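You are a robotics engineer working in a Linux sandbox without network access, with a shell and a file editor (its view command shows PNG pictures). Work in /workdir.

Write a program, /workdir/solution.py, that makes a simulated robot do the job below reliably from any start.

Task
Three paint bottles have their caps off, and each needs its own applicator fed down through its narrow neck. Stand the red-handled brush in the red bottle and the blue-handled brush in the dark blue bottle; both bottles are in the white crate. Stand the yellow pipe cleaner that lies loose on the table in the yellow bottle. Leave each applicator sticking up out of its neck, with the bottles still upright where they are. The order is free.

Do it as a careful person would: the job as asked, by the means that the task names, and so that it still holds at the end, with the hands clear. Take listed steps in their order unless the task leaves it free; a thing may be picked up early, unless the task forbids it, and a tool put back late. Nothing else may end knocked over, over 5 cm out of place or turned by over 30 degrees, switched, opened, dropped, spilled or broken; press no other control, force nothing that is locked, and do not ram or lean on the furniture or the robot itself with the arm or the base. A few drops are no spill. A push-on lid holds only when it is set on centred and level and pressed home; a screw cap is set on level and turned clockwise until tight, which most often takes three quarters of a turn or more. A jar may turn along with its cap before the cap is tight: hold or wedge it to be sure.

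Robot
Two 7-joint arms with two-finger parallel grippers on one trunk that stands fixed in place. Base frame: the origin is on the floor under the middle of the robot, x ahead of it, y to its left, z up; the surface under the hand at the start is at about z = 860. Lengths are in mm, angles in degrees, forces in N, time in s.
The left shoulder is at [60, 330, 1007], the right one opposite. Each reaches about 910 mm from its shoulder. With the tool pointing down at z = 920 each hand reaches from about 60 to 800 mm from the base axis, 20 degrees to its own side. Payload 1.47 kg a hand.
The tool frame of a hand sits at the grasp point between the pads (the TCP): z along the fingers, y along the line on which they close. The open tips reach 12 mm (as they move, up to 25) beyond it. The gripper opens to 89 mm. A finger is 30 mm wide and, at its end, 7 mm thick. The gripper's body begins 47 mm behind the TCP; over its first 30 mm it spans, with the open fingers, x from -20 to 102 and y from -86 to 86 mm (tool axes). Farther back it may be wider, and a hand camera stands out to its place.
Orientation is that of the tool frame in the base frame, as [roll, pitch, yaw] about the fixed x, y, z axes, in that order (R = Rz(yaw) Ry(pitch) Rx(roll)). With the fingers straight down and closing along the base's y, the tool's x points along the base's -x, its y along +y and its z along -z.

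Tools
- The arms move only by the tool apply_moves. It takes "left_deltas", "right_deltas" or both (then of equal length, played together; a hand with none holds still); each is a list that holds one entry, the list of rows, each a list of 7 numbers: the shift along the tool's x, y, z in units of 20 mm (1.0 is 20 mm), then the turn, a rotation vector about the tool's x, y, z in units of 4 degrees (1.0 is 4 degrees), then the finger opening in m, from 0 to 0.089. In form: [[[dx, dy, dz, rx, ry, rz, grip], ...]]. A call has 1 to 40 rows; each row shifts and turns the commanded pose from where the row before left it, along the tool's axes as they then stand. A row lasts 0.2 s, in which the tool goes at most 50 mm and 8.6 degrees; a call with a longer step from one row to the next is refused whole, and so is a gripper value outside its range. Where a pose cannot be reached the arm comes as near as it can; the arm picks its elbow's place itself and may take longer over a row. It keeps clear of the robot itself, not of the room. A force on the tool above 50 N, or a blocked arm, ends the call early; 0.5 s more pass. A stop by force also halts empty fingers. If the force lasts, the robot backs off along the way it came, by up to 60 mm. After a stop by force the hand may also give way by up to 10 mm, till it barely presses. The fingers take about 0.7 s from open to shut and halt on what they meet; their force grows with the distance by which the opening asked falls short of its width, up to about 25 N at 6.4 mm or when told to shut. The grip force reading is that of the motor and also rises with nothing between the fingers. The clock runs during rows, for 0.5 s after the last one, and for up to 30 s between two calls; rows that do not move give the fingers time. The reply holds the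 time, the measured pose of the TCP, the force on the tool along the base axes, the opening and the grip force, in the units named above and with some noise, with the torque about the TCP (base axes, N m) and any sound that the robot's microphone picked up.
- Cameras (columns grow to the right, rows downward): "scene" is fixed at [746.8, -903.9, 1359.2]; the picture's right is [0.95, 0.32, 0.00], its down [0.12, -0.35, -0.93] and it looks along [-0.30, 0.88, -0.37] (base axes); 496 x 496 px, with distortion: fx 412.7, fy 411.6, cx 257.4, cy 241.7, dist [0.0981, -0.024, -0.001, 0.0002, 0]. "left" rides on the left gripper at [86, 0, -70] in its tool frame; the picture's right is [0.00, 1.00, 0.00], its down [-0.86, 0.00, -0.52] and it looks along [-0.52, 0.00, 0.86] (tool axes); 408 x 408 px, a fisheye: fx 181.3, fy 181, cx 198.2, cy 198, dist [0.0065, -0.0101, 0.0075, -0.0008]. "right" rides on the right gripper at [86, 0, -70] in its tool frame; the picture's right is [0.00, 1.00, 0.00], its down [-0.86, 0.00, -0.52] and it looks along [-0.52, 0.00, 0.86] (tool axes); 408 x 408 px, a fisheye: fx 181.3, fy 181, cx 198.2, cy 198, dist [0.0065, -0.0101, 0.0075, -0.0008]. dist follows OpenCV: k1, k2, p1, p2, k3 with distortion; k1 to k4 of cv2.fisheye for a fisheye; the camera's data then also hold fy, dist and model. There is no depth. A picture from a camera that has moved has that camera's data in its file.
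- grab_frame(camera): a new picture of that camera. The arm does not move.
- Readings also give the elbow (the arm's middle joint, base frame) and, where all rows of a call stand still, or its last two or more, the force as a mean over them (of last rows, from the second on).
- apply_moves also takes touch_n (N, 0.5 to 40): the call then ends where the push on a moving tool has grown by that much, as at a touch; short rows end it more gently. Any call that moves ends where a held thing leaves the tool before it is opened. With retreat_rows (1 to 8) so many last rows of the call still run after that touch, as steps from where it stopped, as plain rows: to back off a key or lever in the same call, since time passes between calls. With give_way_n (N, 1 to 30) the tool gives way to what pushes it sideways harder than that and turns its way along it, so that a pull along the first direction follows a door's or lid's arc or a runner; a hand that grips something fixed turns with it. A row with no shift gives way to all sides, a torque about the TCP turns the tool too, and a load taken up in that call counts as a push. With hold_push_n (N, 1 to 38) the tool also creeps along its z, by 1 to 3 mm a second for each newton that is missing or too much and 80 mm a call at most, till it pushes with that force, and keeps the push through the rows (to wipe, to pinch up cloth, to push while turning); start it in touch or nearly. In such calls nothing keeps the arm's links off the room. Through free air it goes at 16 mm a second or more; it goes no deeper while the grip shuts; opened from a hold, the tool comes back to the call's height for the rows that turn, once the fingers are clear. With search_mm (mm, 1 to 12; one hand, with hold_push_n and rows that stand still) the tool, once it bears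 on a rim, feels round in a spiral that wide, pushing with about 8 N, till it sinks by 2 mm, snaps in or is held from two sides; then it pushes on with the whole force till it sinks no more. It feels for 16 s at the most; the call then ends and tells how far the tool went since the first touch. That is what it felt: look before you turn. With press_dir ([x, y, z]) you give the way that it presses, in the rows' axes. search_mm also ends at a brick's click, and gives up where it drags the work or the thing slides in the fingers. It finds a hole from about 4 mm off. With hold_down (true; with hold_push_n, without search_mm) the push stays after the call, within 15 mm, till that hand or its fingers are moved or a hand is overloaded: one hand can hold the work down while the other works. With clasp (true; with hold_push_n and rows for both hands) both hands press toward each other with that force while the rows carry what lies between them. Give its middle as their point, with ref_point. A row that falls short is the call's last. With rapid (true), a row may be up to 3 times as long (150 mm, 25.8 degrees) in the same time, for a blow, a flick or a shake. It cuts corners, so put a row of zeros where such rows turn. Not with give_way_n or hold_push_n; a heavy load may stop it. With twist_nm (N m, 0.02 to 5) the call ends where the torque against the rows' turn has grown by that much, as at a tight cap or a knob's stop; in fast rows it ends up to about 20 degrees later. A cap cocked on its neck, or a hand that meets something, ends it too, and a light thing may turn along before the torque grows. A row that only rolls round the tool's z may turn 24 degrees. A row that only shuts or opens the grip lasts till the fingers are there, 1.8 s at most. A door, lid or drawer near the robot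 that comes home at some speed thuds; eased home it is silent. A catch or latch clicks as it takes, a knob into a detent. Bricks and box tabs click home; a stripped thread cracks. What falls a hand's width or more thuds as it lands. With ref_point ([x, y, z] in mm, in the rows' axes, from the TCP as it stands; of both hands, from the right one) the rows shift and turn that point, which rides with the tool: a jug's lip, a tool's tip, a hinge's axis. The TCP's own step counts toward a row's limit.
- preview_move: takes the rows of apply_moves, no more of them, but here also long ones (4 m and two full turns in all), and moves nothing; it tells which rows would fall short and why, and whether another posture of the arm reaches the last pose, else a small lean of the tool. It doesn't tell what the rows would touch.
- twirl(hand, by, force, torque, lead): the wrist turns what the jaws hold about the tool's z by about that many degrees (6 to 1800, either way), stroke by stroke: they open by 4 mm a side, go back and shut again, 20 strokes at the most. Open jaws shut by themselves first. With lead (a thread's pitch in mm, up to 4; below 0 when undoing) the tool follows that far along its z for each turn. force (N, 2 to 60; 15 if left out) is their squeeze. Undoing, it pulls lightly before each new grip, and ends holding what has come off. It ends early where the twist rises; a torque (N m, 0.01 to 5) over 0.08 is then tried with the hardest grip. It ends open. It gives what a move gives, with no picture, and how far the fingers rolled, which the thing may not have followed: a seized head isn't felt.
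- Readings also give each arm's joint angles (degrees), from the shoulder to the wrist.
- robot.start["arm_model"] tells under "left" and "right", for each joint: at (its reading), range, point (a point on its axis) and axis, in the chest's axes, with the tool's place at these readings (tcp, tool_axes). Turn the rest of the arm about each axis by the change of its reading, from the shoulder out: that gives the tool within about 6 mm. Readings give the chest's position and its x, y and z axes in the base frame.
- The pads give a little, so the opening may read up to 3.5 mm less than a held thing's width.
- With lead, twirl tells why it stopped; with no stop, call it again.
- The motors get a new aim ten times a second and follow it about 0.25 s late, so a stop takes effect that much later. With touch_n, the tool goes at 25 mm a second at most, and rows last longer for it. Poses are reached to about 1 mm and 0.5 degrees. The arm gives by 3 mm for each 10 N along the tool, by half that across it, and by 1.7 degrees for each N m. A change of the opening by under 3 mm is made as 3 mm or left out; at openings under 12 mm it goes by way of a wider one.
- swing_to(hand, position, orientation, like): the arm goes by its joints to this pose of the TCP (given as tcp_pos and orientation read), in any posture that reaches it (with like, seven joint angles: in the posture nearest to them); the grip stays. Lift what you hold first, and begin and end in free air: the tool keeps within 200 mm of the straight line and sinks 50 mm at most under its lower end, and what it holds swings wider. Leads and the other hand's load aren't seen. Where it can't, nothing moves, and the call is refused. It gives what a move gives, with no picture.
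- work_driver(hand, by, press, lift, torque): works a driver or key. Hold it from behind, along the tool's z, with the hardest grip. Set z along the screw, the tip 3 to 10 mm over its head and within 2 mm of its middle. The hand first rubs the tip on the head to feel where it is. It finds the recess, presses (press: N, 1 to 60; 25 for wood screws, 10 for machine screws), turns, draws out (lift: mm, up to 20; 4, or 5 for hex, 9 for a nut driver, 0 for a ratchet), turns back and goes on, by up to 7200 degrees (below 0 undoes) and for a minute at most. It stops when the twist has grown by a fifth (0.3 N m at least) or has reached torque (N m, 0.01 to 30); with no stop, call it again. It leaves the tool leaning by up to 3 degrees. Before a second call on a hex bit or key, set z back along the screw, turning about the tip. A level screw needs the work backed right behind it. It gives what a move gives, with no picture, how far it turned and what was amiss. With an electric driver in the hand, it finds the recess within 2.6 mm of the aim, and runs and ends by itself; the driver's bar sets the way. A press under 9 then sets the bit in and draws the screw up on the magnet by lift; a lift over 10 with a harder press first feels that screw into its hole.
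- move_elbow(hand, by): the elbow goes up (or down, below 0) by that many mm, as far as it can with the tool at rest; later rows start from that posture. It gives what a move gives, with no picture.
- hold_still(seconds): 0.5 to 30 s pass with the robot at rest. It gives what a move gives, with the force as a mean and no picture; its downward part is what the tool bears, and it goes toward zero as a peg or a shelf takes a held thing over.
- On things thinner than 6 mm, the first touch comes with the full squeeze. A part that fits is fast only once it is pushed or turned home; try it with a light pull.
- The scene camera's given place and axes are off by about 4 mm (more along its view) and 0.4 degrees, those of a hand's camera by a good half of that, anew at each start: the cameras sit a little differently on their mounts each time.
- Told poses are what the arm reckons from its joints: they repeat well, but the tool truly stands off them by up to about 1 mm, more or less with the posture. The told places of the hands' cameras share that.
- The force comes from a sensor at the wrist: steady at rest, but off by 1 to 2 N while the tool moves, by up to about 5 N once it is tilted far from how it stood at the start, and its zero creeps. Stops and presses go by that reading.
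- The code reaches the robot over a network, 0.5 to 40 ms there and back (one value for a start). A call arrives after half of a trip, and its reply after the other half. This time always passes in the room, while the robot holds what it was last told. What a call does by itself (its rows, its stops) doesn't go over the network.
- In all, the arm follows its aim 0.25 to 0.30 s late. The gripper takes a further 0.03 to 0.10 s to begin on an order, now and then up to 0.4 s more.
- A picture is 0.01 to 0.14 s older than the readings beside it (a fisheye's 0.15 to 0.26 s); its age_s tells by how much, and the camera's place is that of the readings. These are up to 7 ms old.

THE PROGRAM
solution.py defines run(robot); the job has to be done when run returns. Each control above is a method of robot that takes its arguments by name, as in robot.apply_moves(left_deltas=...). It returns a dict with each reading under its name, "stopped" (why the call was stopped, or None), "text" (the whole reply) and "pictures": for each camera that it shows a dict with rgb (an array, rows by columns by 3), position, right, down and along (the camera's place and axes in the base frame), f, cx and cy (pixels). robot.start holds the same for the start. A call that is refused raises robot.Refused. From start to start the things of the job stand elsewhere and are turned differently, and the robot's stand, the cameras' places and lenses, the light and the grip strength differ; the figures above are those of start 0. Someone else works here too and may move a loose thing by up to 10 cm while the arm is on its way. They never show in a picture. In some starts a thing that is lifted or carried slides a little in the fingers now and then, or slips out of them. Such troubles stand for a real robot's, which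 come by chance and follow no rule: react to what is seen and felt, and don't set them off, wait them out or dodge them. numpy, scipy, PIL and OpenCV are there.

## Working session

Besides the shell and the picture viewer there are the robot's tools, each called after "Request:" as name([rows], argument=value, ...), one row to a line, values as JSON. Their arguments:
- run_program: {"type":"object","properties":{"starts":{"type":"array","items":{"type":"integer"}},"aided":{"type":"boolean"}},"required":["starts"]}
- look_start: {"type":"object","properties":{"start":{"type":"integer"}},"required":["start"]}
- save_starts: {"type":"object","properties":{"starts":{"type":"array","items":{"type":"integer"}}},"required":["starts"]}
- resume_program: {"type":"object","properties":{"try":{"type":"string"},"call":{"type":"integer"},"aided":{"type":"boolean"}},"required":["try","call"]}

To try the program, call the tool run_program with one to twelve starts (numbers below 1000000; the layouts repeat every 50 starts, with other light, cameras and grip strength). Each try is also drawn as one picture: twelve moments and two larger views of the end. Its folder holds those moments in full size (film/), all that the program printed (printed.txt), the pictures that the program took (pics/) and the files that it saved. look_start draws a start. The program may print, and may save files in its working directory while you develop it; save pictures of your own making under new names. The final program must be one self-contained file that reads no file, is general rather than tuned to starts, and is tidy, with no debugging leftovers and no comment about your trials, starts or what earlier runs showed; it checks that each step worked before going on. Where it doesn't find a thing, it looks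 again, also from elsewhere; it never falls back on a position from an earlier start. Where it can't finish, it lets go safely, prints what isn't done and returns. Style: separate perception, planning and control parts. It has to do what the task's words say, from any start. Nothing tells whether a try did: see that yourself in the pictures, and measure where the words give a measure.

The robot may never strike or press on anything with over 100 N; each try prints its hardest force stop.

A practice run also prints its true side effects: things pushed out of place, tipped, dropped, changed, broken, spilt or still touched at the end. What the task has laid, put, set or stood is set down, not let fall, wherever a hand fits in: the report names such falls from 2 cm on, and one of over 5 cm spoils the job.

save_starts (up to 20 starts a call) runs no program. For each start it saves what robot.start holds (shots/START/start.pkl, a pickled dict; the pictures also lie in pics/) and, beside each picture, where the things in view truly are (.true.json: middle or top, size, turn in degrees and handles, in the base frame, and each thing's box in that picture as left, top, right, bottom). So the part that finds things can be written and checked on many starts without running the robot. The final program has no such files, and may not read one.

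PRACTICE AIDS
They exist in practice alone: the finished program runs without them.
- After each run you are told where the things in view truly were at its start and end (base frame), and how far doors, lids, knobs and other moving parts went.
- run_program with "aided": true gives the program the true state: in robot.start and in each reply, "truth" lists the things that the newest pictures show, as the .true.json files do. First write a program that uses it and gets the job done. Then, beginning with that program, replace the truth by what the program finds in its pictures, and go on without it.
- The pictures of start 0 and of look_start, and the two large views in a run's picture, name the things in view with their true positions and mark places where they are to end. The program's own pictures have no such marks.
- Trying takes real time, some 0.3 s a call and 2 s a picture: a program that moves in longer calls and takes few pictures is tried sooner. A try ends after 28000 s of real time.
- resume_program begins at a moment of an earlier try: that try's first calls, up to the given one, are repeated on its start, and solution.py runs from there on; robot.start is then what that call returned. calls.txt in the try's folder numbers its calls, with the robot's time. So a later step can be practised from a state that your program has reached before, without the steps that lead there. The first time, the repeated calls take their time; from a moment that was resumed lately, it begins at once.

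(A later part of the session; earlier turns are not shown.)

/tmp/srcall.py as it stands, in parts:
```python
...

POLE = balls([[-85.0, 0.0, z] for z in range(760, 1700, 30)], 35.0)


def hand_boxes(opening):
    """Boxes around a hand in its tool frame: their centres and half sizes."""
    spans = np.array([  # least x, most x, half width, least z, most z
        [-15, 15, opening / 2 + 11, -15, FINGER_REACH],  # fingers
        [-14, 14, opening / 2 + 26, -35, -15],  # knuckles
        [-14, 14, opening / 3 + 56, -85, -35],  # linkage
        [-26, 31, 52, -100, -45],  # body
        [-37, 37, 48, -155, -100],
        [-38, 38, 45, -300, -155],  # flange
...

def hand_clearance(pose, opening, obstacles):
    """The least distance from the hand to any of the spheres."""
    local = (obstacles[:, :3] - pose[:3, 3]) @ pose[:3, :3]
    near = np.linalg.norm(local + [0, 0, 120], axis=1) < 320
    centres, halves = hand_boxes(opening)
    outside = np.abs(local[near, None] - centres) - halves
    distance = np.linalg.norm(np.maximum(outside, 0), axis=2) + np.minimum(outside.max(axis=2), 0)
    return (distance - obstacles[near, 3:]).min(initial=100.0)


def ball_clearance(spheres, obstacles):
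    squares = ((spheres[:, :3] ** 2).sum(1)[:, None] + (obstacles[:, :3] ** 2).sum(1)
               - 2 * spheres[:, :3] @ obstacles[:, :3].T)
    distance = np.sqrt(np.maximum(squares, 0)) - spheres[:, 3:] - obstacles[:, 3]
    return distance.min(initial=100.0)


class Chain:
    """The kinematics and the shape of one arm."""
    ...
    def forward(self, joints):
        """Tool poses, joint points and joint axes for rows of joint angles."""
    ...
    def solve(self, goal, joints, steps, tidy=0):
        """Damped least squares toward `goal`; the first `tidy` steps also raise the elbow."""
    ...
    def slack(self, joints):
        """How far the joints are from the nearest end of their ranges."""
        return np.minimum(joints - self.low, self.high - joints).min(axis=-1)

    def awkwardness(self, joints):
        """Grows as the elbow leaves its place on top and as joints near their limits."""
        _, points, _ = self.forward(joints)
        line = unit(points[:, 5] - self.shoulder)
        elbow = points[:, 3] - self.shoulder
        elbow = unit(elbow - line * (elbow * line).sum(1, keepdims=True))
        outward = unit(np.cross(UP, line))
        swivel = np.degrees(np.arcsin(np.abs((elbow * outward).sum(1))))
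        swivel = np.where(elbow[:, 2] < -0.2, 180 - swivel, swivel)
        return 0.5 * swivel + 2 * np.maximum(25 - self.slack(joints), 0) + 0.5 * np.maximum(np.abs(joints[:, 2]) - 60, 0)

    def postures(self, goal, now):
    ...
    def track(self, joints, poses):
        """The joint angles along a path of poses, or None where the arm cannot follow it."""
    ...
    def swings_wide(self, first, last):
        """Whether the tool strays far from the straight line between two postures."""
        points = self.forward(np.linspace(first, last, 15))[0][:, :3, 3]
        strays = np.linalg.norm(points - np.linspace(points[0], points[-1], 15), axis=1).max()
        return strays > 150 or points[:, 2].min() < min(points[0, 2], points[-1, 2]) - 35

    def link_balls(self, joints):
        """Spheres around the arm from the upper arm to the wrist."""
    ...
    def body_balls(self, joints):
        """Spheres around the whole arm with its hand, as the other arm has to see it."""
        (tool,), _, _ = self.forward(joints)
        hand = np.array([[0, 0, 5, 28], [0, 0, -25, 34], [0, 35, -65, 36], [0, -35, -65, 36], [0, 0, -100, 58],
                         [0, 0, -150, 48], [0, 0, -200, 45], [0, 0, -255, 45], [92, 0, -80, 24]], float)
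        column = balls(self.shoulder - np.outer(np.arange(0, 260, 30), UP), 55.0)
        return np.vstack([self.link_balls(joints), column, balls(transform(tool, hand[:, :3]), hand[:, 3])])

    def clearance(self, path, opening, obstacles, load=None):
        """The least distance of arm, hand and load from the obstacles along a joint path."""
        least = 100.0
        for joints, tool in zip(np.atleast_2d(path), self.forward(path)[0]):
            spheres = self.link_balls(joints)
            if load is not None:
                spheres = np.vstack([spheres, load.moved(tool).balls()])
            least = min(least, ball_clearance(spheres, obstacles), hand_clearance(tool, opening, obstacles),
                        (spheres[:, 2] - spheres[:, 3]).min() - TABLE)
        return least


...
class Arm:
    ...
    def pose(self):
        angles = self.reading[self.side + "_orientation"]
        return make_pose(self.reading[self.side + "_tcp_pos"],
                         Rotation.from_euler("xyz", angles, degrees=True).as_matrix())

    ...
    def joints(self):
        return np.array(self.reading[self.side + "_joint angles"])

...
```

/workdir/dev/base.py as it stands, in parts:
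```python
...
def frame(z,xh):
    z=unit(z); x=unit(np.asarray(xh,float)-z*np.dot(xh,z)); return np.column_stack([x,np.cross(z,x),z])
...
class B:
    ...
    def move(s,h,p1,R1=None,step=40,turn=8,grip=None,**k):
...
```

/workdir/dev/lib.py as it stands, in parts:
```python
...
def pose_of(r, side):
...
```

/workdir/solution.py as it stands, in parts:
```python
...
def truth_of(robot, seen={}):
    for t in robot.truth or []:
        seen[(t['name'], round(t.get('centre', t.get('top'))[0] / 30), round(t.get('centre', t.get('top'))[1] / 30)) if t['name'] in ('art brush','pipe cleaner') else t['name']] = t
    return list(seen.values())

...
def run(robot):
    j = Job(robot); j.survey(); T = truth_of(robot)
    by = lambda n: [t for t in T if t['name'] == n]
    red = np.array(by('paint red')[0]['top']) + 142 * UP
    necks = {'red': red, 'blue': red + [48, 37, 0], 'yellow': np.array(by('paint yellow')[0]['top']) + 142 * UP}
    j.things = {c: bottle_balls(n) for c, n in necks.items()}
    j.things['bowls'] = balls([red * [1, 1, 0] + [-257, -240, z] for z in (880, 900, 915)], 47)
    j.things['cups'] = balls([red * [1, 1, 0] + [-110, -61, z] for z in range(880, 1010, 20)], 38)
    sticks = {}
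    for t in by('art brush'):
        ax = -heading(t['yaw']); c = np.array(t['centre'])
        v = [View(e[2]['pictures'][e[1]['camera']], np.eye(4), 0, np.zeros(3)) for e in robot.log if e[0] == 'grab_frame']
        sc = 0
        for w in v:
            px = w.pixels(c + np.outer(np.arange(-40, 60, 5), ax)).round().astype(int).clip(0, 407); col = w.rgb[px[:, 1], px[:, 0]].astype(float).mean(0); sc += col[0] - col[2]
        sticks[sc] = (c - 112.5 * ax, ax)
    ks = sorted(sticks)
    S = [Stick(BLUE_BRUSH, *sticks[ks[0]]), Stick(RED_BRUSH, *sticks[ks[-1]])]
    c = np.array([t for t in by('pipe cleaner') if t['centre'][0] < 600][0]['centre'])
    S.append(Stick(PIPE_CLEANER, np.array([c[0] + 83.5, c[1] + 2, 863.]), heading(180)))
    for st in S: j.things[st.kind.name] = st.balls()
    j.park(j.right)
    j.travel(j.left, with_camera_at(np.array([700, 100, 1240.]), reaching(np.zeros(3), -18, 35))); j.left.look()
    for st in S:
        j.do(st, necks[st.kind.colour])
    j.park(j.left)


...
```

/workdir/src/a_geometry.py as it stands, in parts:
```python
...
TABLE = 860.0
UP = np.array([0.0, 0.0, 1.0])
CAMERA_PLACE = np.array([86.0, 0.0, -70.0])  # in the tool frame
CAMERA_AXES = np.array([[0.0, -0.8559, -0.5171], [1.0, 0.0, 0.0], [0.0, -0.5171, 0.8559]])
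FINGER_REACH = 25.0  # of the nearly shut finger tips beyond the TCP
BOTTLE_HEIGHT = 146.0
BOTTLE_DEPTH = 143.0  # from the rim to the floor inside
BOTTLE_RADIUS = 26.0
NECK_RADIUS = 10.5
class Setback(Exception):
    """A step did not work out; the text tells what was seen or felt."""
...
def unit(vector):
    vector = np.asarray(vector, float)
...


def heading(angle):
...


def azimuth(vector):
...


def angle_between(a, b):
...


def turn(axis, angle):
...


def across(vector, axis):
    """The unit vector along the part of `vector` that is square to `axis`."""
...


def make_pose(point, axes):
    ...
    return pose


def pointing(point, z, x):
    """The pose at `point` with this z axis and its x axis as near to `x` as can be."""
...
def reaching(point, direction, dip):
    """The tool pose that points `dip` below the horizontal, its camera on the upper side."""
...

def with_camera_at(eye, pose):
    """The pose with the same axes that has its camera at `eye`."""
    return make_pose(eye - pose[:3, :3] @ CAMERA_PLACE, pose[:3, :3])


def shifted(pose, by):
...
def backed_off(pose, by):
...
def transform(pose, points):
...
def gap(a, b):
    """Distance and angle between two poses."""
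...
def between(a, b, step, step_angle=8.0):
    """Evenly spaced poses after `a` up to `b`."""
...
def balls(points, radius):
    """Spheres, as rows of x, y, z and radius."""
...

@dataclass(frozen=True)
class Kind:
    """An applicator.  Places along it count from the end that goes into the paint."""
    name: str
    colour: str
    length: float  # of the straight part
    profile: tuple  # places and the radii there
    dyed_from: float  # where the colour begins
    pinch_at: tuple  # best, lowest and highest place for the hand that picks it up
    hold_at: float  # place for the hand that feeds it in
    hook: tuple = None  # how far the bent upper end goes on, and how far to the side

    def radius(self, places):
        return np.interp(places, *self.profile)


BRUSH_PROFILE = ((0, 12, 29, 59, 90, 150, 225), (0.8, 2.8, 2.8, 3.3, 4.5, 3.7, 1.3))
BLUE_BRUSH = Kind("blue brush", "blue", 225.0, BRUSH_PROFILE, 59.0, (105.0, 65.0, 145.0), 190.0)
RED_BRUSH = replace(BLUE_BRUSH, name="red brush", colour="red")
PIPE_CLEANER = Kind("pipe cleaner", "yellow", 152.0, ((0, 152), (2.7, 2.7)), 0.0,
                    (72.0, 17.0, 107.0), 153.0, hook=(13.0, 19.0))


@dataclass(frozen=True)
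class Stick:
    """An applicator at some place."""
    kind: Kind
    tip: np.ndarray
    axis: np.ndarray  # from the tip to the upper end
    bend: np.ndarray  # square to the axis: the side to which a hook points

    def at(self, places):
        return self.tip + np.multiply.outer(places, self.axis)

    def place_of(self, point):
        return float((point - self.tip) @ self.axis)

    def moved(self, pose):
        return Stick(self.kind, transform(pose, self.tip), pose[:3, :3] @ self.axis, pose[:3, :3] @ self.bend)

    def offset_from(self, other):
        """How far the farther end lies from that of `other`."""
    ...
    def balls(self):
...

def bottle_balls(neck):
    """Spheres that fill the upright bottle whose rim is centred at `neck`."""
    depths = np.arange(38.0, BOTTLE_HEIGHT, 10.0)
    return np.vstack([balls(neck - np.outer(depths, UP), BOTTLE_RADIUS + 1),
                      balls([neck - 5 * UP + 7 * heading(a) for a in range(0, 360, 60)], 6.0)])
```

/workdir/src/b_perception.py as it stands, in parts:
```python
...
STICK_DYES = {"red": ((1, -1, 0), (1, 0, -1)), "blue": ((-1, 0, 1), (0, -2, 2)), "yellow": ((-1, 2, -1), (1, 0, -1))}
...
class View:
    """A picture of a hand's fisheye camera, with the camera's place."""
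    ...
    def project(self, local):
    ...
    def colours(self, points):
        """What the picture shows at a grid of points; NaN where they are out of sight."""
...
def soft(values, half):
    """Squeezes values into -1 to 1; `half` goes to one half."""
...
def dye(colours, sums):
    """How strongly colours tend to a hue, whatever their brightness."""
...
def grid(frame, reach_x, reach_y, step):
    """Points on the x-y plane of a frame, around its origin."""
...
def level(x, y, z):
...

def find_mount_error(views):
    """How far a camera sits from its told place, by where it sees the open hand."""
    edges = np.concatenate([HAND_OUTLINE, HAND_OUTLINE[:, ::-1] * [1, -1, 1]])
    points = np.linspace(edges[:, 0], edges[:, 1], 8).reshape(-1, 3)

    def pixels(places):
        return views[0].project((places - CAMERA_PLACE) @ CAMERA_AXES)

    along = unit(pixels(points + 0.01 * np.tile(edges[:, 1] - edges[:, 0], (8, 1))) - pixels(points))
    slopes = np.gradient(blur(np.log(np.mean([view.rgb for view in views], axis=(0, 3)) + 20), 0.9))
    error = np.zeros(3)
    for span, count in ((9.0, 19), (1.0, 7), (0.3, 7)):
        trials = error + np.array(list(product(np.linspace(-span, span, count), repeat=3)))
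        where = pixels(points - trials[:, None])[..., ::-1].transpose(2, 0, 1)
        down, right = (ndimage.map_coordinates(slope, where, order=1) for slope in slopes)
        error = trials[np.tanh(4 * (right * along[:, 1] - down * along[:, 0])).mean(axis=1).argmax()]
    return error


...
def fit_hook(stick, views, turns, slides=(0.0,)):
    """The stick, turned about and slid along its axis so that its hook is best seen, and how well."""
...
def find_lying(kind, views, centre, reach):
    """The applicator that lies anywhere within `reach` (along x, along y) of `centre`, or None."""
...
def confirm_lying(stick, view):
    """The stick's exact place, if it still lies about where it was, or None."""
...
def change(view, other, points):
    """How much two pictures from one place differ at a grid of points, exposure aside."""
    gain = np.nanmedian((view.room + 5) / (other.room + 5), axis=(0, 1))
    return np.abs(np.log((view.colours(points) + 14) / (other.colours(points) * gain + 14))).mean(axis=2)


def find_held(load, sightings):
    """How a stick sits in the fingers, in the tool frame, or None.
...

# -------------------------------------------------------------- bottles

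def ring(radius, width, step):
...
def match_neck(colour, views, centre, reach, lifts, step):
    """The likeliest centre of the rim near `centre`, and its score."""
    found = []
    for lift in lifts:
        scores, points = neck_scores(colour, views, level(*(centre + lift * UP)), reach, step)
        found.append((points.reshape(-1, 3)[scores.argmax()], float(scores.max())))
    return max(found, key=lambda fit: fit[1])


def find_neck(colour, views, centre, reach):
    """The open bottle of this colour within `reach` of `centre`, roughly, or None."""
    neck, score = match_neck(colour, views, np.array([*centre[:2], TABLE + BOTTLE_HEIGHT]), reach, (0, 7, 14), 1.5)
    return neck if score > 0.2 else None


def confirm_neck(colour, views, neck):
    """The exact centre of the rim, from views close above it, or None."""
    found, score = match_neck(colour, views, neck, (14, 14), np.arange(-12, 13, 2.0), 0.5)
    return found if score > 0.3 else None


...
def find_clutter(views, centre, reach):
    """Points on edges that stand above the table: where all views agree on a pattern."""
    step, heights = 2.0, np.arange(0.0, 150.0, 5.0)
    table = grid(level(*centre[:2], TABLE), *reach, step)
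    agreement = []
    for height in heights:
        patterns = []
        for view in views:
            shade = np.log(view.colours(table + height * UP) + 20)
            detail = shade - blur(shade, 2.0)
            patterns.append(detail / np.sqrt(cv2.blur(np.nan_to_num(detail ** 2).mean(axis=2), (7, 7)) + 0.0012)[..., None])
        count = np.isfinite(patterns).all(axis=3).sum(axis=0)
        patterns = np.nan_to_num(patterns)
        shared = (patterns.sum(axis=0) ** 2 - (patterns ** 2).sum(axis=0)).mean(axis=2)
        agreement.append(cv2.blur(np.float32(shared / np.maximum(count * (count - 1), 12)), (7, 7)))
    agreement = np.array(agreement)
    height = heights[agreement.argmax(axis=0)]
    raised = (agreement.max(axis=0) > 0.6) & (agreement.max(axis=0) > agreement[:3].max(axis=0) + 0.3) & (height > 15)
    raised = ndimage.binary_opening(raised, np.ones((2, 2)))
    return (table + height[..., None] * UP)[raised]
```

View /workdir/v/b.png

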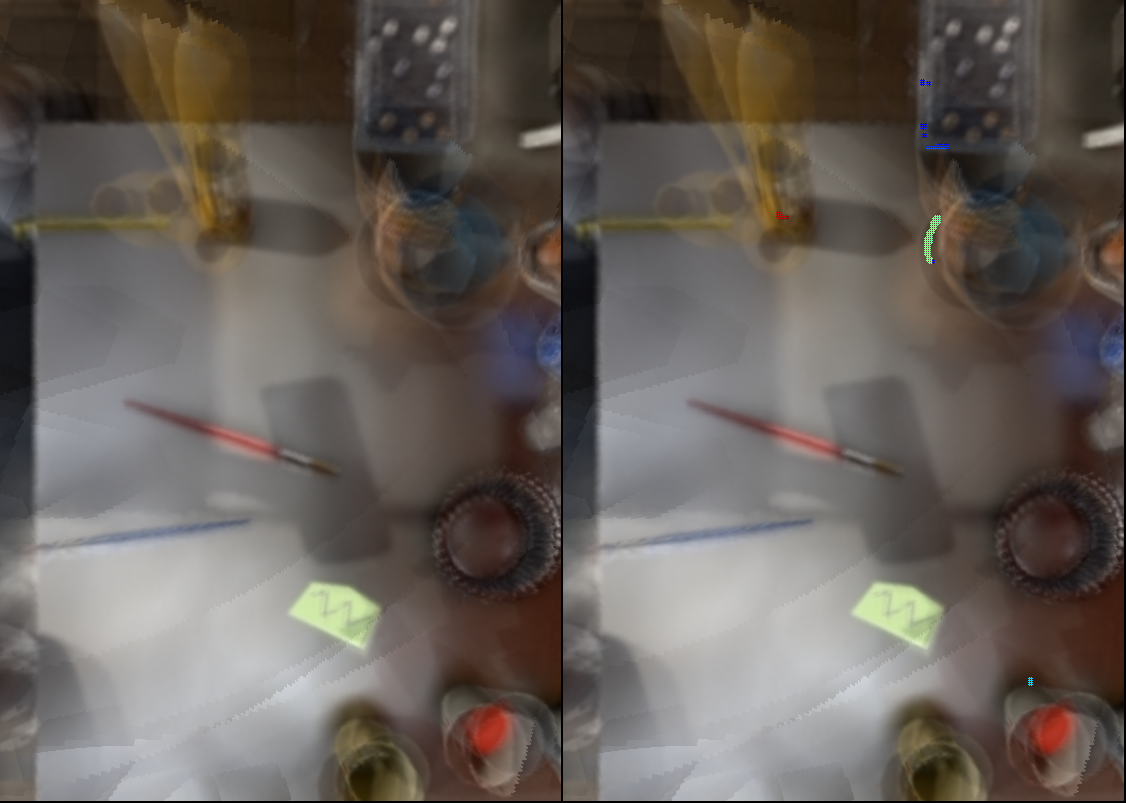

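View /workdir/v/a.png

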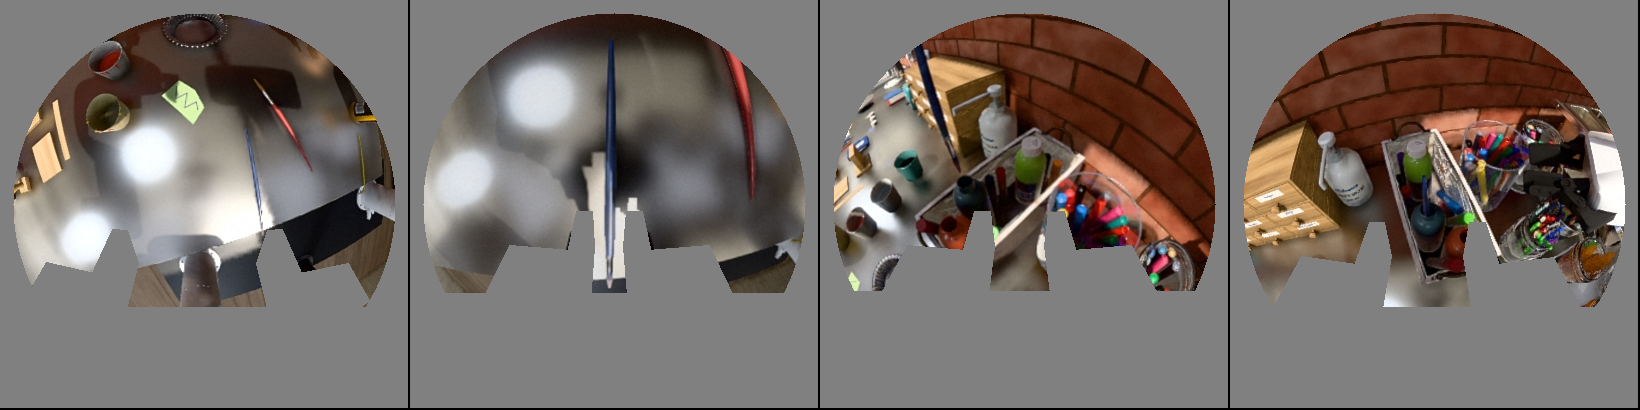

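```bash
cd /workdir; python3 - <<'EOF'
p='src/c_planning.py'; s=open(p).read()
head=s[:s.index("    def clearance(self, path, opening")]
head=head.replace('''def hand_clearance(pose''','''def hand_bottom(pose, opening):
    """The height of the hand's lowest corner."""
    centres, halves = hand_boxes(opening)
    return (transform(pose, centres)[:, 2] - halves @ np.abs(pose[2, :3])).min()


def hand_clearance(pose''')
head=head.replace('''POLE = balls([[-85.0, 0.0, z] for z in range(760, 1700, 30)], 35.0)
''','''POLE = balls([[-85.0, 0.0, z] for z in range(760, 1700, 30)], 35.0)
SKYLINE = TABLE + 170.0  # hands and loads travel above this height
PINCH_OPENING = 24.0
CARRY_HEIGHT = TABLE + 225.0  # of the TCP above a lying applicator
STATION = np.array([430.0, 0.0])  # where an applicator changes hands
HOLD_OPENING = 36.0
HOLD_ANGLE = 60.0  # between the feeding tool and the applicator
HOLD_DEPTH = 10.0  # of the applicator in the feeding fingers, beyond the TCP
HOVER = 50.0  # of the tip over the neck
SIDESTEP = 26.0  # of a held applicator between the two pictures that measure it
''')
head=head.replace('''        return 0.5 * swivel + 2 * np.maximum(25 - self.slack(joints), 0) + 0.5 * np.maximum(np.abs(joints[:, 2]) - 60, 0)
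''','''        twist = 0.5 * np.maximum(np.abs(joints[:, 2]) - 60, 0) + 0.2 * np.abs(joints[:, 4])
        return 0.5 * swivel + twist + 2 * np.maximum(25 - self.slack(joints), 0)
''').replace("Grows as the elbow leaves its place on top and as joints near their limits.","Grows as the elbow leaves its place on top, the arm twists and joints near their limits.")
tail='''
@dataclass
class Freedom:
    """What one arm may do just now."""
    chain: Chain
    joints: np.ndarray
    obstacles: np.ndarray
    opening: float
    load: Stick = None  # in the tool frame

    def beside(self, *spheres):
        return replace(self, obstacles=np.vstack([self.obstacles, *spheres]))

    def clearance(self, path, at_work=False):
        """The least room around the arm along a joint path.

        At work the hand may go down among the things, and its load is meant to meet them.
        """
        least = 100.0
        for joints, tool in zip(np.atleast_2d(path), self.chain.forward(path)[0]):
            spheres = self.chain.link_balls(joints)
            if self.load and not at_work:
                spheres = np.vstack([spheres, self.load.moved(tool).balls()])
            least = min(least, ball_clearance(spheres, self.obstacles), hand_clearance(tool, self.opening, self.obstacles))
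            if not at_work:
                least = min(least, hand_bottom(tool, self.opening) - SKYLINE, (spheres[:, 2] - spheres[:, 3]).min() - SKYLINE)
        return least

    def posture(self, pose, then=(), margin=15.0):
        """Cost and angles of the best clear posture for `pose` from which the work `then` is clear too."""
        if min(hand_clearance(p, self.opening, self.obstacles) for p in (pose, *then)) < margin:
            return None
        options = []
        for cost, joints in self.chain.postures(pose, self.joints)[:3]:
            path = self.chain.track(joints, (pose, *then))
            room = -1 if path is None else min(self.clearance(path, at_work=True), self.clearance(path[0]))
            if room >= margin:
                strain = max(12 - self.chain.slack(path).min(), 0) + 0.15 * np.abs(np.diff(path, axis=0)).sum()
                options.append((cost + strain + max(30 - room, 0), joints))
        return min(options, key=lambda option: option[0], default=None)

    def best(self, candidates, margin=15.0):
        """Of (penalty, pose, work after it, label), the one that costs least: pose, posture and label."""
        least, choice = np.inf, None
        for penalty, pose, then, label in sorted(candidates, key=lambda candidate: candidate[0]):
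            if penalty + 15 > least:
                break
            found = self.posture(pose, then, margin)
            if found and found[0] + penalty < least:
                least, choice = found[0] + penalty, (pose, found[1], label)
        return choice

    def swing_is_clear(self, first, last, margin):
        return self.clearance(np.linspace(first, last, int(np.abs(last - first).max() / 4) + 2)) >= margin

    def route(self, goal):
        """Postures to swing through, ending with `goal`, or None."""
        now = self.joints
        margin = min(20.0, self.clearance([now, goal]) - 3)
        if self.swing_is_clear(now, goal, margin):
            return [goal]
        first, middle, last = self.chain.forward([now, (now + goal) / 2, goal])[0]
        inward = unit((self.chain.shoulder - middle[:3, 3]) * [1, 1, 0])
        outward = np.array([0.0, np.sign(self.chain.shoulder[1]), 0.0])
        for lift, pull, spread in ((0, 0, 0), (60, 0, 0), (60, 100, 0), (0, 0, 120), (120, 0, 0), (60, 0, 200),
                                   (120, 150, 0), (200, 80, 0), (150, 0, 300)):
            detour = lift * UP + pull * inward + spread * outward
            (via,), _ = self.chain.solve(shifted(middle, detour), (now + goal) / 2, 12)
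            (leave,), _ = self.chain.solve(shifted(first, detour), now, 12)
            (enter,), _ = self.chain.solve(shifted(last, detour), goal, 12)
            for stops in ([via, goal], [leave, goal], [enter, goal], [leave, via, enter, goal]):
                if all(self.swing_is_clear(a, b, margin) for a, b in zip([now] + stops, stops)):
                    return stops
        return None


# -------------------------------------------------------------- looking

def plan_look(freedom, target, eyes, dips, aim=0.0):
    """Pose and posture for the best of the (penalty, camera place) from which to see `target`.

    The target should show `aim` degrees above the middle of the picture.
    """
    candidates = []
    for (penalty, eye), dip, swerve in product(eyes, dips, (0, 25, -25, 50, -50, 80, -80)):
        pose = reaching(eye, azimuth(eye - freedom.chain.shoulder) + swerve, dip)
        sight = unit(target - eye)
        x, y, z = sight @ pose[:3, :3]
        for roll in (0.0, 0.6 * np.degrees(np.arctan2(-y, np.hypot(x, z)))):
            axes = pose[:3, :3] @ turn(UP, roll)
            right, down, along = sight @ axes @ CAMERA_AXES
            off = np.hypot(np.degrees(np.arctan2(right, along)), np.degrees(np.arctan2(-down, along)) - aim)
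            if off < 26:
                cost = penalty + 0.15 * abs(swerve) + 0.6 * off + 0.1 * abs(roll)
                candidates.append((cost, with_camera_at(eye, make_pose(eye, axes)), (), None))
    return freedom.best(candidates, margin=18.0)


def plan_side_view(freedom, tool, target, height):
    """A view from `height` of a stick near `target`, across the plane of the fingers that hold it."""
    eyes = [(0.6 * abs(abs(angle) - 90) + 0.15 * (distance - 150),
             target * [1, 1, 0] + height * UP + distance * heading(azimuth(tool[:3, 2]) + angle))
            for angle, distance in product((45, 65, 90, 110, 125, 140, -45, -65, -90, -110, -125, -140), (150, 190, 230))]
    return plan_look(freedom, target, eyes, (15, 28), aim=15.0)


# -------------------------------------------------------------- picking up and laying down

def pinch_pose(stick, place, camera_side):
    """The tool pose, straight down with the finger tips on the table, around a lying stick."""
    point = stick.at(place)
    return pointing([point[0], point[1], TABLE + FINGER_REACH], -UP, camera_side * stick.axis)


def rising(pose):
    return shifted(pose, max(CARRY_HEIGHT - pose[2, 3], 0.0) * UP)


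def plan_pinch(freedom, stick, places, margin):
    """Pose and posture above the best clear pinch; the label is its place and the camera's side."""
    candidates = []
    for place, side in product(places, (1, -1)):
        pose = pinch_pose(stick, place, side)
        way_down = between(rising(pose), pose, 25)
        room = min(hand_clearance(p, freedom.opening, freedom.obstacles) for p in way_down)
        if room >= margin:
            penalty = 0.4 * abs(place - stick.kind.pinch_at[0]) + 3 * max(22 - room, 0)
            candidates.append((penalty, rising(pose), way_down, (place, side)))
    return freedom.best(candidates, margin)


def holding_pose(load, tip, axis, ahead):
    """The tool pose that puts `load` at `tip` along `axis`, the fingers pointing toward `ahead`."""
    return pointing(tip, axis, ahead) @ np.linalg.inv(pointing(load.tip, load.axis, UP))


def plan_lay_down(freedom):
    """Pose and posture above a free spot for the load; the label is the pose in which it lies there."""
    load, candidates = freedom.load, []
    for x, y, direction in product((330, 380, 430), (-120, -60, 0, 60, 120), range(0, 360, 45)):
        pose = holding_pose(load, [x, y, 0] - load.kind.length / 2 * heading(direction), heading(direction), -UP)
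        spheres = load.moved(pose).balls()
        bottom = min(hand_bottom(pose, freedom.opening), (spheres[:, 2] - spheres[:, 3]).min())
        pose = shifted(pose, (TABLE - bottom) * UP)
        room = ball_clearance(load.moved(pose).balls(), freedom.obstacles)
        if room > 25:
            above = shifted(pose, 200 * UP)
            candidates.append((100 - room + 0.1 * np.hypot(x - 380, y), above, between(above, pose, 40), pose))
    return freedom.best(candidates)


# -------------------------------------------------------------- handing over

def station_pose(load, direction):
    """The pose in which the picking hand holds its load upright, tip down, for the other hand."""
    pose = holding_pose(load, [*STATION, SKYLINE + 35], UP, heading(direction))
    return shifted(pose, max(SKYLINE + 30 - hand_bottom(pose, 0.0), 0.0) * UP)


def hold_pose(stick, direction):
    """The pose in which the feeding hand, coming toward `direction`, grips the upper end."""
    ahead = across(heading(direction), stick.axis)
    z = np.sin(np.radians(HOLD_ANGLE)) * ahead - np.cos(np.radians(HOLD_ANGLE)) * stick.axis
    return pointing(stick.at(stick.kind.hold_at) - HOLD_DEPTH * z, z, stick.axis)


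def taking_direction(stick, giving_pose):
    """From where to take a stick: a hook must lie flat between the pads, or they twist it loose."""
    giving = azimuth(giving_pose[:3, 2])
    if not stick.kind.hook:
        return giving - 125.0
    return giving - 65.0 - (giving - 65.0 - azimuth(stick.bend)) % 180


def plan_take(freedom, stick, giving_pose):
    """Pose and posture from which to close in on the offered stick; the label is the gripping pose."""
    pose = hold_pose(stick, taking_direction(stick, giving_pose))
    ready = backed_off(pose, 70)
    apart = np.linalg.norm(freedom.obstacles[:, :3] - giving_pose[:3, 3], axis=1) > 40
    freedom = replace(freedom, obstacles=freedom.obstacles[apart], opening=HOLD_OPENING)
    return freedom.best([(0.0, ready, between(ready, pose, 35), pose)], margin=5.0)


def plan_offer(giver, taker):
    """Pose and posture at the station that suit both arms."""
    pose = station_pose(giver.load, 0.0)
    half_way = -taking_direction(giver.load.moved(pose), pose) / 2
    candidates = []
    for bias in (0, 15, -15, 30, -30):
        pose = station_pose(giver.load, half_way + bias)
        found = giver.posture(pose)
        take = found and plan_take(taker.beside(giver.chain.body_balls(found[1])), giver.load.moved(pose), pose)
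        if take:
            candidates.append((taker.chain.awkwardness(take[1][None])[0] + 0.3 * abs(bias), pose, (), None))
    return giver.best(candidates)


# -------------------------------------------------------------- feeding

@dataclass(frozen=True)
class Feed:
    """The way into a neck: the fingers point toward `direction`, the stick leans back by `lean`."""
    neck: np.ndarray
    direction: float
    lean: float

    def pose(self, load, depth):
        """The tool pose with the tip `depth` down the neck; the lean fades so that it misses the wall."""
        lean = min(np.radians(self.lean), np.arctan2(10.0, max(depth, 1.0)))
        axis = np.cos(lean) * UP - np.sin(lean) * heading(self.direction)
        return holding_pose(load, self.neck - depth * axis, axis, heading(self.direction))

    def path(self, load, first, last, step):
        depths = np.linspace(first, last, int(np.ceil(abs(last - first) / step)) + 2)[1:]
        return [self.pose(load, depth) for depth in depths]

    def waiting_pose(self, load):
        return shifted(self.pose(load, -HOVER), -SIDESTEP * heading(self.direction))


def deepest_feed(load):
    """How deep the tip can go before it meets the floor or the fingers meet the rim."""
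    corners = np.array([[x, 0, FINGER_REACH] for x in (-15, 15)])
    return min(BOTTLE_DEPTH, ((corners - load.tip) @ load.axis).min())


def plan_feed(freedom, neck):
    """Pose and posture in which the load waits over this neck; the label is the feed."""
    load, candidates = freedom.load, []
    for swerve, lean in product((0, 15, -15, 35, -35, 60, -60), (0, 6, 12, 18)):
        feed = Feed(neck, azimuth(neck - freedom.chain.shoulder) + swerve, lean)
        way_in = [feed.pose(load, -HOVER)] + feed.path(load, -HOVER, deepest_feed(load), 25)
        candidates.append((0.4 * abs(swerve) + 0.7 * lean, feed.waiting_pose(load), way_in, feed))
    return freedom.best(candidates, margin=6.0)
'''
open(p,'w').write(head+tail)
EOF
cat > src/d_control.py <<'EOF'


# ============================================================== control

class Arm:
    """Moves one arm.  Both arms share the latest readings."""

    def __init__(self, robot, side, readings):
        self.robot, self.side, self.readings = robot, side, readings
        self.chain = Chain(robot.start, side)
        self.asked_opening = self.opening
        self.mount_error = None  # of the camera, in the tool frame
        self.load = None  # the stick in the fingers, in the tool frame

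    @property
    def pose(self):
        angles = self.readings[self.side + "_orientation"]
        return make_pose(self.readings[self.side + "_tcp_pos"],
                         Rotation.from_euler("xyz", angles, degrees=True).as_matrix())

    @property
    def joints(self):
        return np.array(self.readings[self.side + "_joint angles"])

    @property
    def opening(self):
        return self.readings[self.side + "_opening"]

    @property
    def held(self):
        """The load in the base frame."""
        return self.load.moved(self.pose)

    def grips_something(self):
        return 0.7 < self.opening < 14

    def check_load(self):
        if self.load and not self.grips_something():
            name, self.load = self.load.kind.name, None
            raise Setback(f"the {name} slipped out of the {self.side} hand")

    def rows(self, poses):
        rows, last = [], self.pose
        for pose in poses:
            step = np.linalg.inv(last) @ pose
            spin = Rotation.from_matrix(step[:3, :3]).as_rotvec(degrees=True)
            rows.append([*map(float, step[:3, 3] / 20), *map(float, spin / 4), self.asked_opening / 1000])
            last = pose
        return rows

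    def follow(self, poses, **options):
        """Goes through closely spaced poses; tells why it stopped early, or None."""
        for first in range(0, len(poses), 40):
            rows = self.rows(poses[first:first + 40])
            try:
                self.readings.update(self.robot.apply_moves(**{self.side + "_deltas": [rows]}, **options))
            except self.robot.Refused as refusal:
                raise Setback(f"the {self.side} arm would not move: {refusal}") from None
            self.check_load()
            if self.readings["stopped"]:
                break
        return self.readings["stopped"]

    def expect(self, pose):
        distance, angle = gap(self.pose, pose)
        if distance > 8 or angle > 4:
            raise Setback(f"the {self.side} hand ended {distance:.0f} mm and {angle:.0f} degrees off its aim"
                          f" (stopped: {self.readings['stopped']})")

    def line(self, pose, step=30.0):
        """Goes straight to `pose` through free air."""
        self.follow(between(self.pose, pose, step, 6.0))
        self.expect(pose)

    def settle(self, pose):
        """Goes the last bit to `pose`, and takes out what is left of the error."""
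        for _ in range(3):
            distance, angle = gap(self.pose, pose)
            if distance > 0.7 or angle > 0.3:
                self.line(pose, 12.0)

    def feel(self, poses, force=2.5):
        """Follows the poses; tells whether a touch ended the move."""
        return self.follow(poses, touch_n=force) is not None

    def swing(self, joints, pose=None):
        """Goes by the joints; a wide or refused swing is made in halves."""
        pose = self.chain.forward(joints)[0][0] if pose is None else pose
        if not self.chain.swings_wide(self.joints, joints):
            try:
                self.readings.update(self.robot.swing_to(hand=self.side, position=pose[:3, 3].tolist(),
                                                         orientation=roll_pitch_yaw(pose), like=joints.tolist()))
                self.check_load()
                return self.expect(pose)
            except self.robot.Refused as refusal:
                if np.abs(joints - self.joints).max() < 25:
                    raise Setback(f"the {self.side} arm would not swing: {refusal}") from None
        self.swing((self.joints + joints) / 2)
        self.swing(joints, pose)

    def open(self, opening):
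        self.load = None
        if abs(self.opening - opening) > 3:
            self.asked_opening = opening
            self.follow([self.pose])

    def grip(self, stick):
        """Shuts the fingers on a stick; tells whether they caught it."""
        self.asked_opening = 0.0
        if self.follow([self.pose]):
            self.follow([self.pose])
        if self.grips_something():
            self.load = stick.moved(np.linalg.inv(self.pose))
        return self.load is not None

    def look(self):
        picture = self.robot.grab_frame(camera=self.side)["pictures"][self.side]
        if self.mount_error is None:
            self.mount_error = find_mount_error(View(picture, self.pose, self.opening, np.zeros(3)))
        return View(picture, self.pose, self.opening, self.mount_error)
EOF
cat > src/e_job.py <<'EOF'


# ============================================================== the job

WIDE_OPEN = 89.0
KINDS = (BLUE_BRUSH, RED_BRUSH, PIPE_CLEANER)  # the far bottle first, so that no brush is in the way

# Areas to search, as centre and reach, and sets of camera places that overlook them.
FRONT = ((400.0, 0.0), (270.0, 380.0))
BACK = ((820.0, 50.0), (170.0, 250.0))
FRONT_EYES = (((380, 220), (450, 160), (380, 100), (520, 160)),
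              ((330, 150), (440, 300), (590, 250), (580, 110)))
BACK_EYES = (((720, 150), (770, 60), (720, -30)),
             ((780, 220), (820, 120), (800, 20), (740, -110)))


class Job:
    """Does the steps in turn and keeps track of where the things are."""

    def __init__(self, robot):
        readings = dict(robot.start)
        self.left, self.right = Arm(robot, "left", readings), Arm(robot, "right", readings)
        self.lying = {}  # sticks on the table, by kind
        self.standing = {}  # sticks in their bottles, by kind
        self.necks = {}  # centres of the rims, by colour
        self.clutter = np.zeros((0, 4))

    # ---------------------------------------------------------- getting about

    def other(self, arm):
        return self.right if arm is self.left else self.left

    def freedom(self, arm, without=None, alone=False):
        """The arm among all that is known, but for one stick or bottle and, if alone, the other arm."""
        spheres = [POLE, self.clutter]
        spheres += [bottle_balls(neck) for colour, neck in self.necks.items() if colour != without]
        spheres += [stick.balls() for kind, stick in self.lying.items() if kind != without]
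        spheres += [stick.balls() + [0, 0, 0, 10] for stick in self.standing.values()]
        other = self.other(arm)
        if not alone:
            spheres.append(other.chain.body_balls(other.joints))
        return Freedom(arm.chain, arm.joints, np.vstack(spheres), arm.asked_opening, arm.load)

    def travel(self, arm, plan, purpose):
        """Swings the arm to a planned pose and posture; returns the plan's label."""
        if plan is None:
            raise Setback(f"the {arm.side} arm has no clear pose to {purpose}")
        pose, joints, label = plan
        freedom, other = self.freedom(arm), self.other(arm)
        stops = (freedom.beside(other.held.balls()) if other.load else freedom).route(joints)
        if stops is None:
            raise Setback(f"the {arm.side} arm has no clear way to {purpose}")
        for stop in stops[:-1]:
            arm.swing(stop)
        arm.swing(joints, pose)
        return label

    def park(self, arm):
        side = np.sign(arm.chain.shoulder[1])
        if side * arm.pose[1, 3] < 450:
            candidates = [(shift, reaching([330, side * (470 + shift), TABLE + 340], 20 * side, 75), (), None)
                          for shift in (0, 80)]
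            self.travel(arm, self.freedom(arm).best(candidates), "rest")

    def get_clear(self):
        """After a setback: lifts whatever is low, straight out of where it is."""
        for arm in (self.left, self.right):
            if not arm.grips_something():
                arm.load = None
            bottom = min(hand_bottom(arm.pose, arm.opening), arm.held.tip[2] if arm.load else np.inf)
            way = arm.held.axis if arm.load and arm.held.axis[2] > 0.8 else UP
            if bottom < SKYLINE + 15:
                arm.line(shifted(arm.pose, (SKYLINE + 25 - bottom) * way), 15)

    # ---------------------------------------------------------- finding things

    def survey(self, eyes):
        """Pictures of the front of the table, a list for each hand."""
        views = {self.left: [], self.right: []}
        for (x, y), (arm, side) in product(eyes, ((self.left, 1), (self.right, -1))):
            arm.open(WIDE_OPEN)
            eye = np.array([x, side * y + 50, TABLE + 340])
            plan = self.freedom(arm).best([(0.0, with_camera_at(eye, reaching(eye, -20 * side, 75)), (), None)])
            if plan:
                self.travel(arm, plan, "survey the table")
                views[arm].append(arm.look())
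        return views[self.left], views[self.right]

    def search_table(self, kind):
        """Finds what is still to be picked up, the yellow bottle and what stands in the way."""
        views = []
        self.lying = {}
        for eyes in FRONT_EYES:
            sides = self.survey(eyes)
            views += sides[0] + sides[1]
            self.lying = {wanted: stick for wanted in KINDS
                          if wanted not in self.standing and (stick := find_lying(wanted, views, *FRONT))}
            neck = find_neck("yellow", views, *FRONT)
            if neck is not None and PIPE_CLEANER not in self.standing:
                self.necks["yellow"] = neck
            self.clutter = columns(np.vstack([find_clutter(side, *FRONT) for side in sides]), self.necks.values())
            if kind in self.lying and "yellow" in self.necks:
                return
        if kind not in self.lying:
            raise Setback(f"the {kind.name} is not to be seen on the table")

    def search_crate(self, colour):
        arm, views = self.left, []
        for eyes in BACK_EYES:
            for x, y in eyes:
                eye = np.array([x, y, TABLE + 370.0])
                plan = plan_look(self.freedom(arm), eye + [90, 0, -220], [(0.0, eye)], (35, 50))
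                if plan:
                    self.travel(arm, plan, "look into the crate")
                    views.append(arm.look())
            for wanted in ("blue", "red"):
                neck = find_neck(wanted, views, *BACK) if views and wanted not in self.necks else None
                if neck is not None:
                    self.necks[wanted] = neck
            if colour in self.necks:
                return

    def measure_neck(self, kind):
        """Looks down the neck from close by, with the hand that is going to feed it."""
        arm, colour = self.left, kind.colour
        if colour not in self.necks and kind is PIPE_CLEANER:
            self.search_table(kind)
        self.park(self.right)
        arm.open(WIDE_OPEN)
        if colour not in self.necks and kind is not PIPE_CLEANER:
            self.search_crate(colour)
        if colour not in self.necks:
            raise Setback(f"the {colour} bottle is not to be seen")
        neck, views = self.necks[colour], []
        back = azimuth(arm.chain.shoulder - neck)
        for offset in (55 * heading(back + 60), 55 * heading(back - 60), 5 * heading(back)):
            eyes = [(shift + lift, neck + offset + shift * heading(back) + (180 + lift) * UP)
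                    for shift, lift in product((0, 20, 45), (0, 40))]
            plan = plan_look(self.freedom(arm), neck, eyes, (30, 45, 60), aim=3.0)
            if plan:
                self.travel(arm, plan, "look down the neck")
                views.append(arm.look())
        neck = confirm_neck(colour, views, self.necks.pop(colour)) if views else None
        if neck is None:
            raise Setback(f"the {colour} bottle is not where it was seen")
        self.necks[colour] = neck

    def measure_load(self, holder, watcher, pose):
        """Moves the holder on to `pose` before the watcher's eye and corrects its load by what is seen.

        Returns the first picture and how far the stick was from where it was thought to be.
        """
        first_pose, first = holder.pose, watcher.look()
        holder.settle(pose)
        second = watcher.look()
        found = find_held(holder.load, [(first_pose, first, second), (holder.pose, second, first)])
        if found is None:
            raise Setback(f"the {holder.load.kind.name} is not to be seen in the {holder.side} hand")
        error, holder.load = found.offset_from(holder.load), found
        return first, error

    # ---------------------------------------------------------- picking up

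    def pinch(self, arm, kind, plan):
        """Comes down on a lying stick, looking twice on the way; tells whether it is in the hand."""
        arm.open(WIDE_OPEN)
        place, side = self.travel(arm, plan, f"reach the {kind.name}")
        known = self.lying.pop(kind)
        stick = find_lying(kind, [arm.look()], known.at(kind.length / 2), (130, 130))
        if stick and stick.offset_from(known) > 15:
            self.lying[kind] = stick
            return False
        arm.open(PINCH_OPENING)
        pose = pinch_pose(known, place, side)
        arm.line(shifted(pose, 30 * UP))
        stick = confirm_lying(known, arm.look())
        if stick is None:
            arm.line(rising(arm.pose))
            return False
        pose = pinch_pose(stick, stick.place_of(pose[:3, 3]), side)
        arm.settle(shifted(pose, 14 * UP))
        arm.feel(between(arm.pose, shifted(pose, 3 * UP), 3.0) + between(shifted(pose, 3 * UP), shifted(pose, -3 * UP), 0.75))
        caught = arm.pose[2, 3] < pose[2, 3] + 3 and arm.grip(stick)
        if not caught:
            arm.open(PINCH_OPENING)
        arm.line(rising(arm.pose))
        return caught

    def lay_down(self, arm):
        kind = arm.load.kind
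        self.park(self.other(arm))
        pose = self.travel(arm, plan_lay_down(self.freedom(arm)), f"lay the {kind.name} down")
        arm.line(shifted(pose, 25 * UP))
        arm.feel(between(arm.pose, pose, 2.0))
        arm.open(PINCH_OPENING + 6)
        arm.line(rising(arm.pose))

    def pick_up(self, kind):
        """Ends with the stick in the right hand; one that lies awkwardly is first laid in the open."""
        _, lowest, highest = kind.pinch_at
        anywhere = np.arange(15, kind.length - 5, 8.0)
        for _ in range(6):
            if kind not in self.lying:
                self.search_table(kind)
            for arm, places, margin in ((self.right, np.arange(lowest, highest + 1, 5.0), 6.0),
                                        (self.right, anywhere, 3.0), (self.left, anywhere, 3.0)):
                self.park(self.other(arm))
                freedom = replace(self.freedom(arm, without=kind), opening=PINCH_OPENING)
                if plan := plan_pinch(freedom, self.lying[kind], places, margin):
                    break
            if self.pinch(arm, kind, plan):
                if places is not anywhere:
                    return
                self.lay_down(arm)
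        raise Setback(f"the {kind.name} could not be picked up")

    # ---------------------------------------------------------- handing over

    def offer(self):
        """The right hand holds the stick upright at the station, where the left one measures it."""
        giver, taker = self.right, self.left
        taker.open(WIDE_OPEN)
        for _ in range(3):
            self.park(taker)
            self.travel(giver, plan_offer(self.freedom(giver), self.freedom(taker, alone=True)), "offer its load")
            stick, pose = giver.held, shifted(giver.pose, -SIDESTEP * giver.pose[:3, 2])
            freedom = self.freedom(taker).beside(stick.balls(), stick.balls() + [*(pose - giver.pose)[:3, 3], 0])
            plan = plan_side_view(freedom, giver.pose, stick.at(0.45 * stick.kind.length), stick.tip[2] + stick.kind.length + 20)
            self.travel(taker, plan, "see the offered stick")
            self.measure_load(giver, taker, pose)
            if angle_between(giver.held.axis, UP) < 12:
                return
        raise Setback(f"the {giver.load.kind.name} keeps turning in the right hand")

    def hand_over(self):
        giver, taker = self.right, self.left
        self.offer()
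        kind = giver.load.kind
        if giver.load.place_of(FINGER_REACH * UP) > kind.hold_at - 40:
            self.park(taker)
            self.lay_down(giver)
            raise Setback(f"the {kind.name} has slid too far to be handed over")
        taker.open(HOLD_OPENING)
        pose = self.travel(taker, plan_take(self.freedom(taker), giver.held, giver.pose), "take the stick")
        if kind.hook:
            stick, _ = fit_hook(giver.held, [taker.look()], np.arange(-60, 61, 4.0), (-3.0, 0.0, 3.0))
            giver.load = stick.moved(np.linalg.inv(giver.pose))
            pose = self.travel(taker, plan_take(self.freedom(taker), giver.held, giver.pose), "take the stick")
        taker.line(backed_off(pose, 25), 20)
        taker.settle(pose)
        giver.check_load()
        stick, giver.load = giver.held, None
        if not taker.grip(stick):
            giver.load = stick.moved(np.linalg.inv(giver.pose))
            taker.open(HOLD_OPENING)
            taker.line(backed_off(pose, 70))
            raise Setback(f"the left hand missed the {kind.name}")
        giver.open(HOLD_OPENING)
        giver.line(backed_off(giver.pose, 90))
        taker.check_load()

    # ---------------------------------------------------------- feeding

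    def watch_feed(self, feed):
        """Puts the right camera where it sees the stick go into the neck."""
        feeder, watcher = self.left, self.right
        way_in = [feed.pose(feeder.load, -HOVER)] + feed.path(feeder.load, -HOVER, deepest_feed(feeder.load), 60)
        way_in += [backed_off(way_in[-1], 90)]
        postures = feeder.chain.track(feeder.joints, way_in)
        freedom = self.freedom(watcher).beside(feeder.held.balls(), feeder.load.moved(way_in[0]).balls(),
                                               *map(feeder.chain.body_balls, [] if postures is None else postures))
        plan = plan_side_view(freedom, way_in[0], feed.neck + 80 * UP, feed.neck[2] + 190)
        self.travel(watcher, plan, "watch the neck")

    def aim(self, colour):
        """Brings the tip over the neck; returns the feed and a picture of the empty neck."""
        feeder = self.left
        for _ in range(4):
            self.park(self.right)
            feed = self.travel(feeder, plan_feed(self.freedom(feeder, without=colour), self.necks[colour]),
                               f"reach the {colour} bottle")
            self.watch_feed(feed)
            backdrop, error = self.measure_load(feeder, self.right, feed.pose(feeder.load, -HOVER))
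            if error < 15:
                feeder.settle(feed.pose(feeder.load, -HOVER))
                return feed, backdrop
        raise Setback(f"the {feeder.load.kind.name} keeps moving in the left hand")

    def feed(self, kind):
        feeder, watcher = self.left, self.right
        feed, backdrop = self.aim(kind.colour)
        load, deepest = feeder.load, deepest_feed(feeder.load)
        if deepest < BOTTLE_DEPTH - 19:
            self.lay_down(feeder)
            raise Setback(f"the {kind.name} is held too low to reach the bottle's floor")

        feeder.line(feed.pose(load, -15), 12)
        feeder.settle(feed.pose(load, -15))
        if feeder.feel(feed.path(load, -15, 30, 3.0)):
            raise Setback(f"the {kind.name} met something at the neck")
        seen = find_held(load, [(feeder.pose, watcher.look(), backdrop)])
        if seen and distance_to_axis(seen.moved(feeder.pose), feed.neck) > NECK_RADIUS:
            feeder.load = seen
            raise Setback(f"the {kind.name} went past the neck")

        touched = feeder.feel(feed.path(load, 30, deepest - 12, 5.0) + feed.path(load, deepest - 12, deepest + 12, 1.0))
        depth = feeder.held.place_of(feed.neck)
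        if not touched or depth < deepest - 15:
            raise Setback(f"the {kind.name} found no floor where it should, at a depth of {depth:.0f} mm")
        feeder.line(shifted(feeder.pose, 1.0 * UP))
        stick = feeder.held
        feeder.open(55.0)
        self.standing[kind] = stick
        feeder.line(backed_off(feeder.pose, 90), 15)
        if not is_standing(kind, feed.neck, watcher.look(), backdrop):
            del self.standing[kind]
            raise Setback(f"the {kind.name} is not to be seen in the neck")

    # ---------------------------------------------------------- all of it

    def stand(self, kind):
        """Carries on with one applicator from wherever it is now."""
        self.get_clear()
        if not (self.left.load or self.right.load):
            if kind not in self.lying:
                self.search_table(kind)
            self.measure_neck(kind)
            self.pick_up(kind)
        if not self.left.load:
            self.hand_over()
        self.feed(kind)

    def let_go(self):
        """Lays down whatever is still in a hand."""
        self.get_clear()
        for arm in (self.left, self.right):
            if arm.load:
                self.lay_down(arm)

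    def rest(self):
        self.get_clear()
        for arm in (self.right, self.left):
            self.park(arm)


def persist(step, tries):
    """Runs a step till it works, at most so many times."""
    for _ in range(tries):
        try:
            return step()
        except Setback as setback:
            print(f"Setback: {setback}.")


def run(robot):
    job = Job(robot)
    for kind in KINDS:
        for _ in range(2):
            if kind not in job.standing:
                persist(lambda: job.stand(kind), 3)
                persist(job.let_go, 3)
    persist(job.rest, 3)
    missing = [kind for kind in KINDS if kind not in job.standing]
    for kind in missing:
        print(f"Not done: the {kind.name} does not stand in the {kind.colour} bottle.")
    if not missing:
        print("Done: all three applicators stand in their bottles.")
EOF
python3 - <<'EOF'
p='/workdir/src/a_geometry.py'; s=open(p).read()
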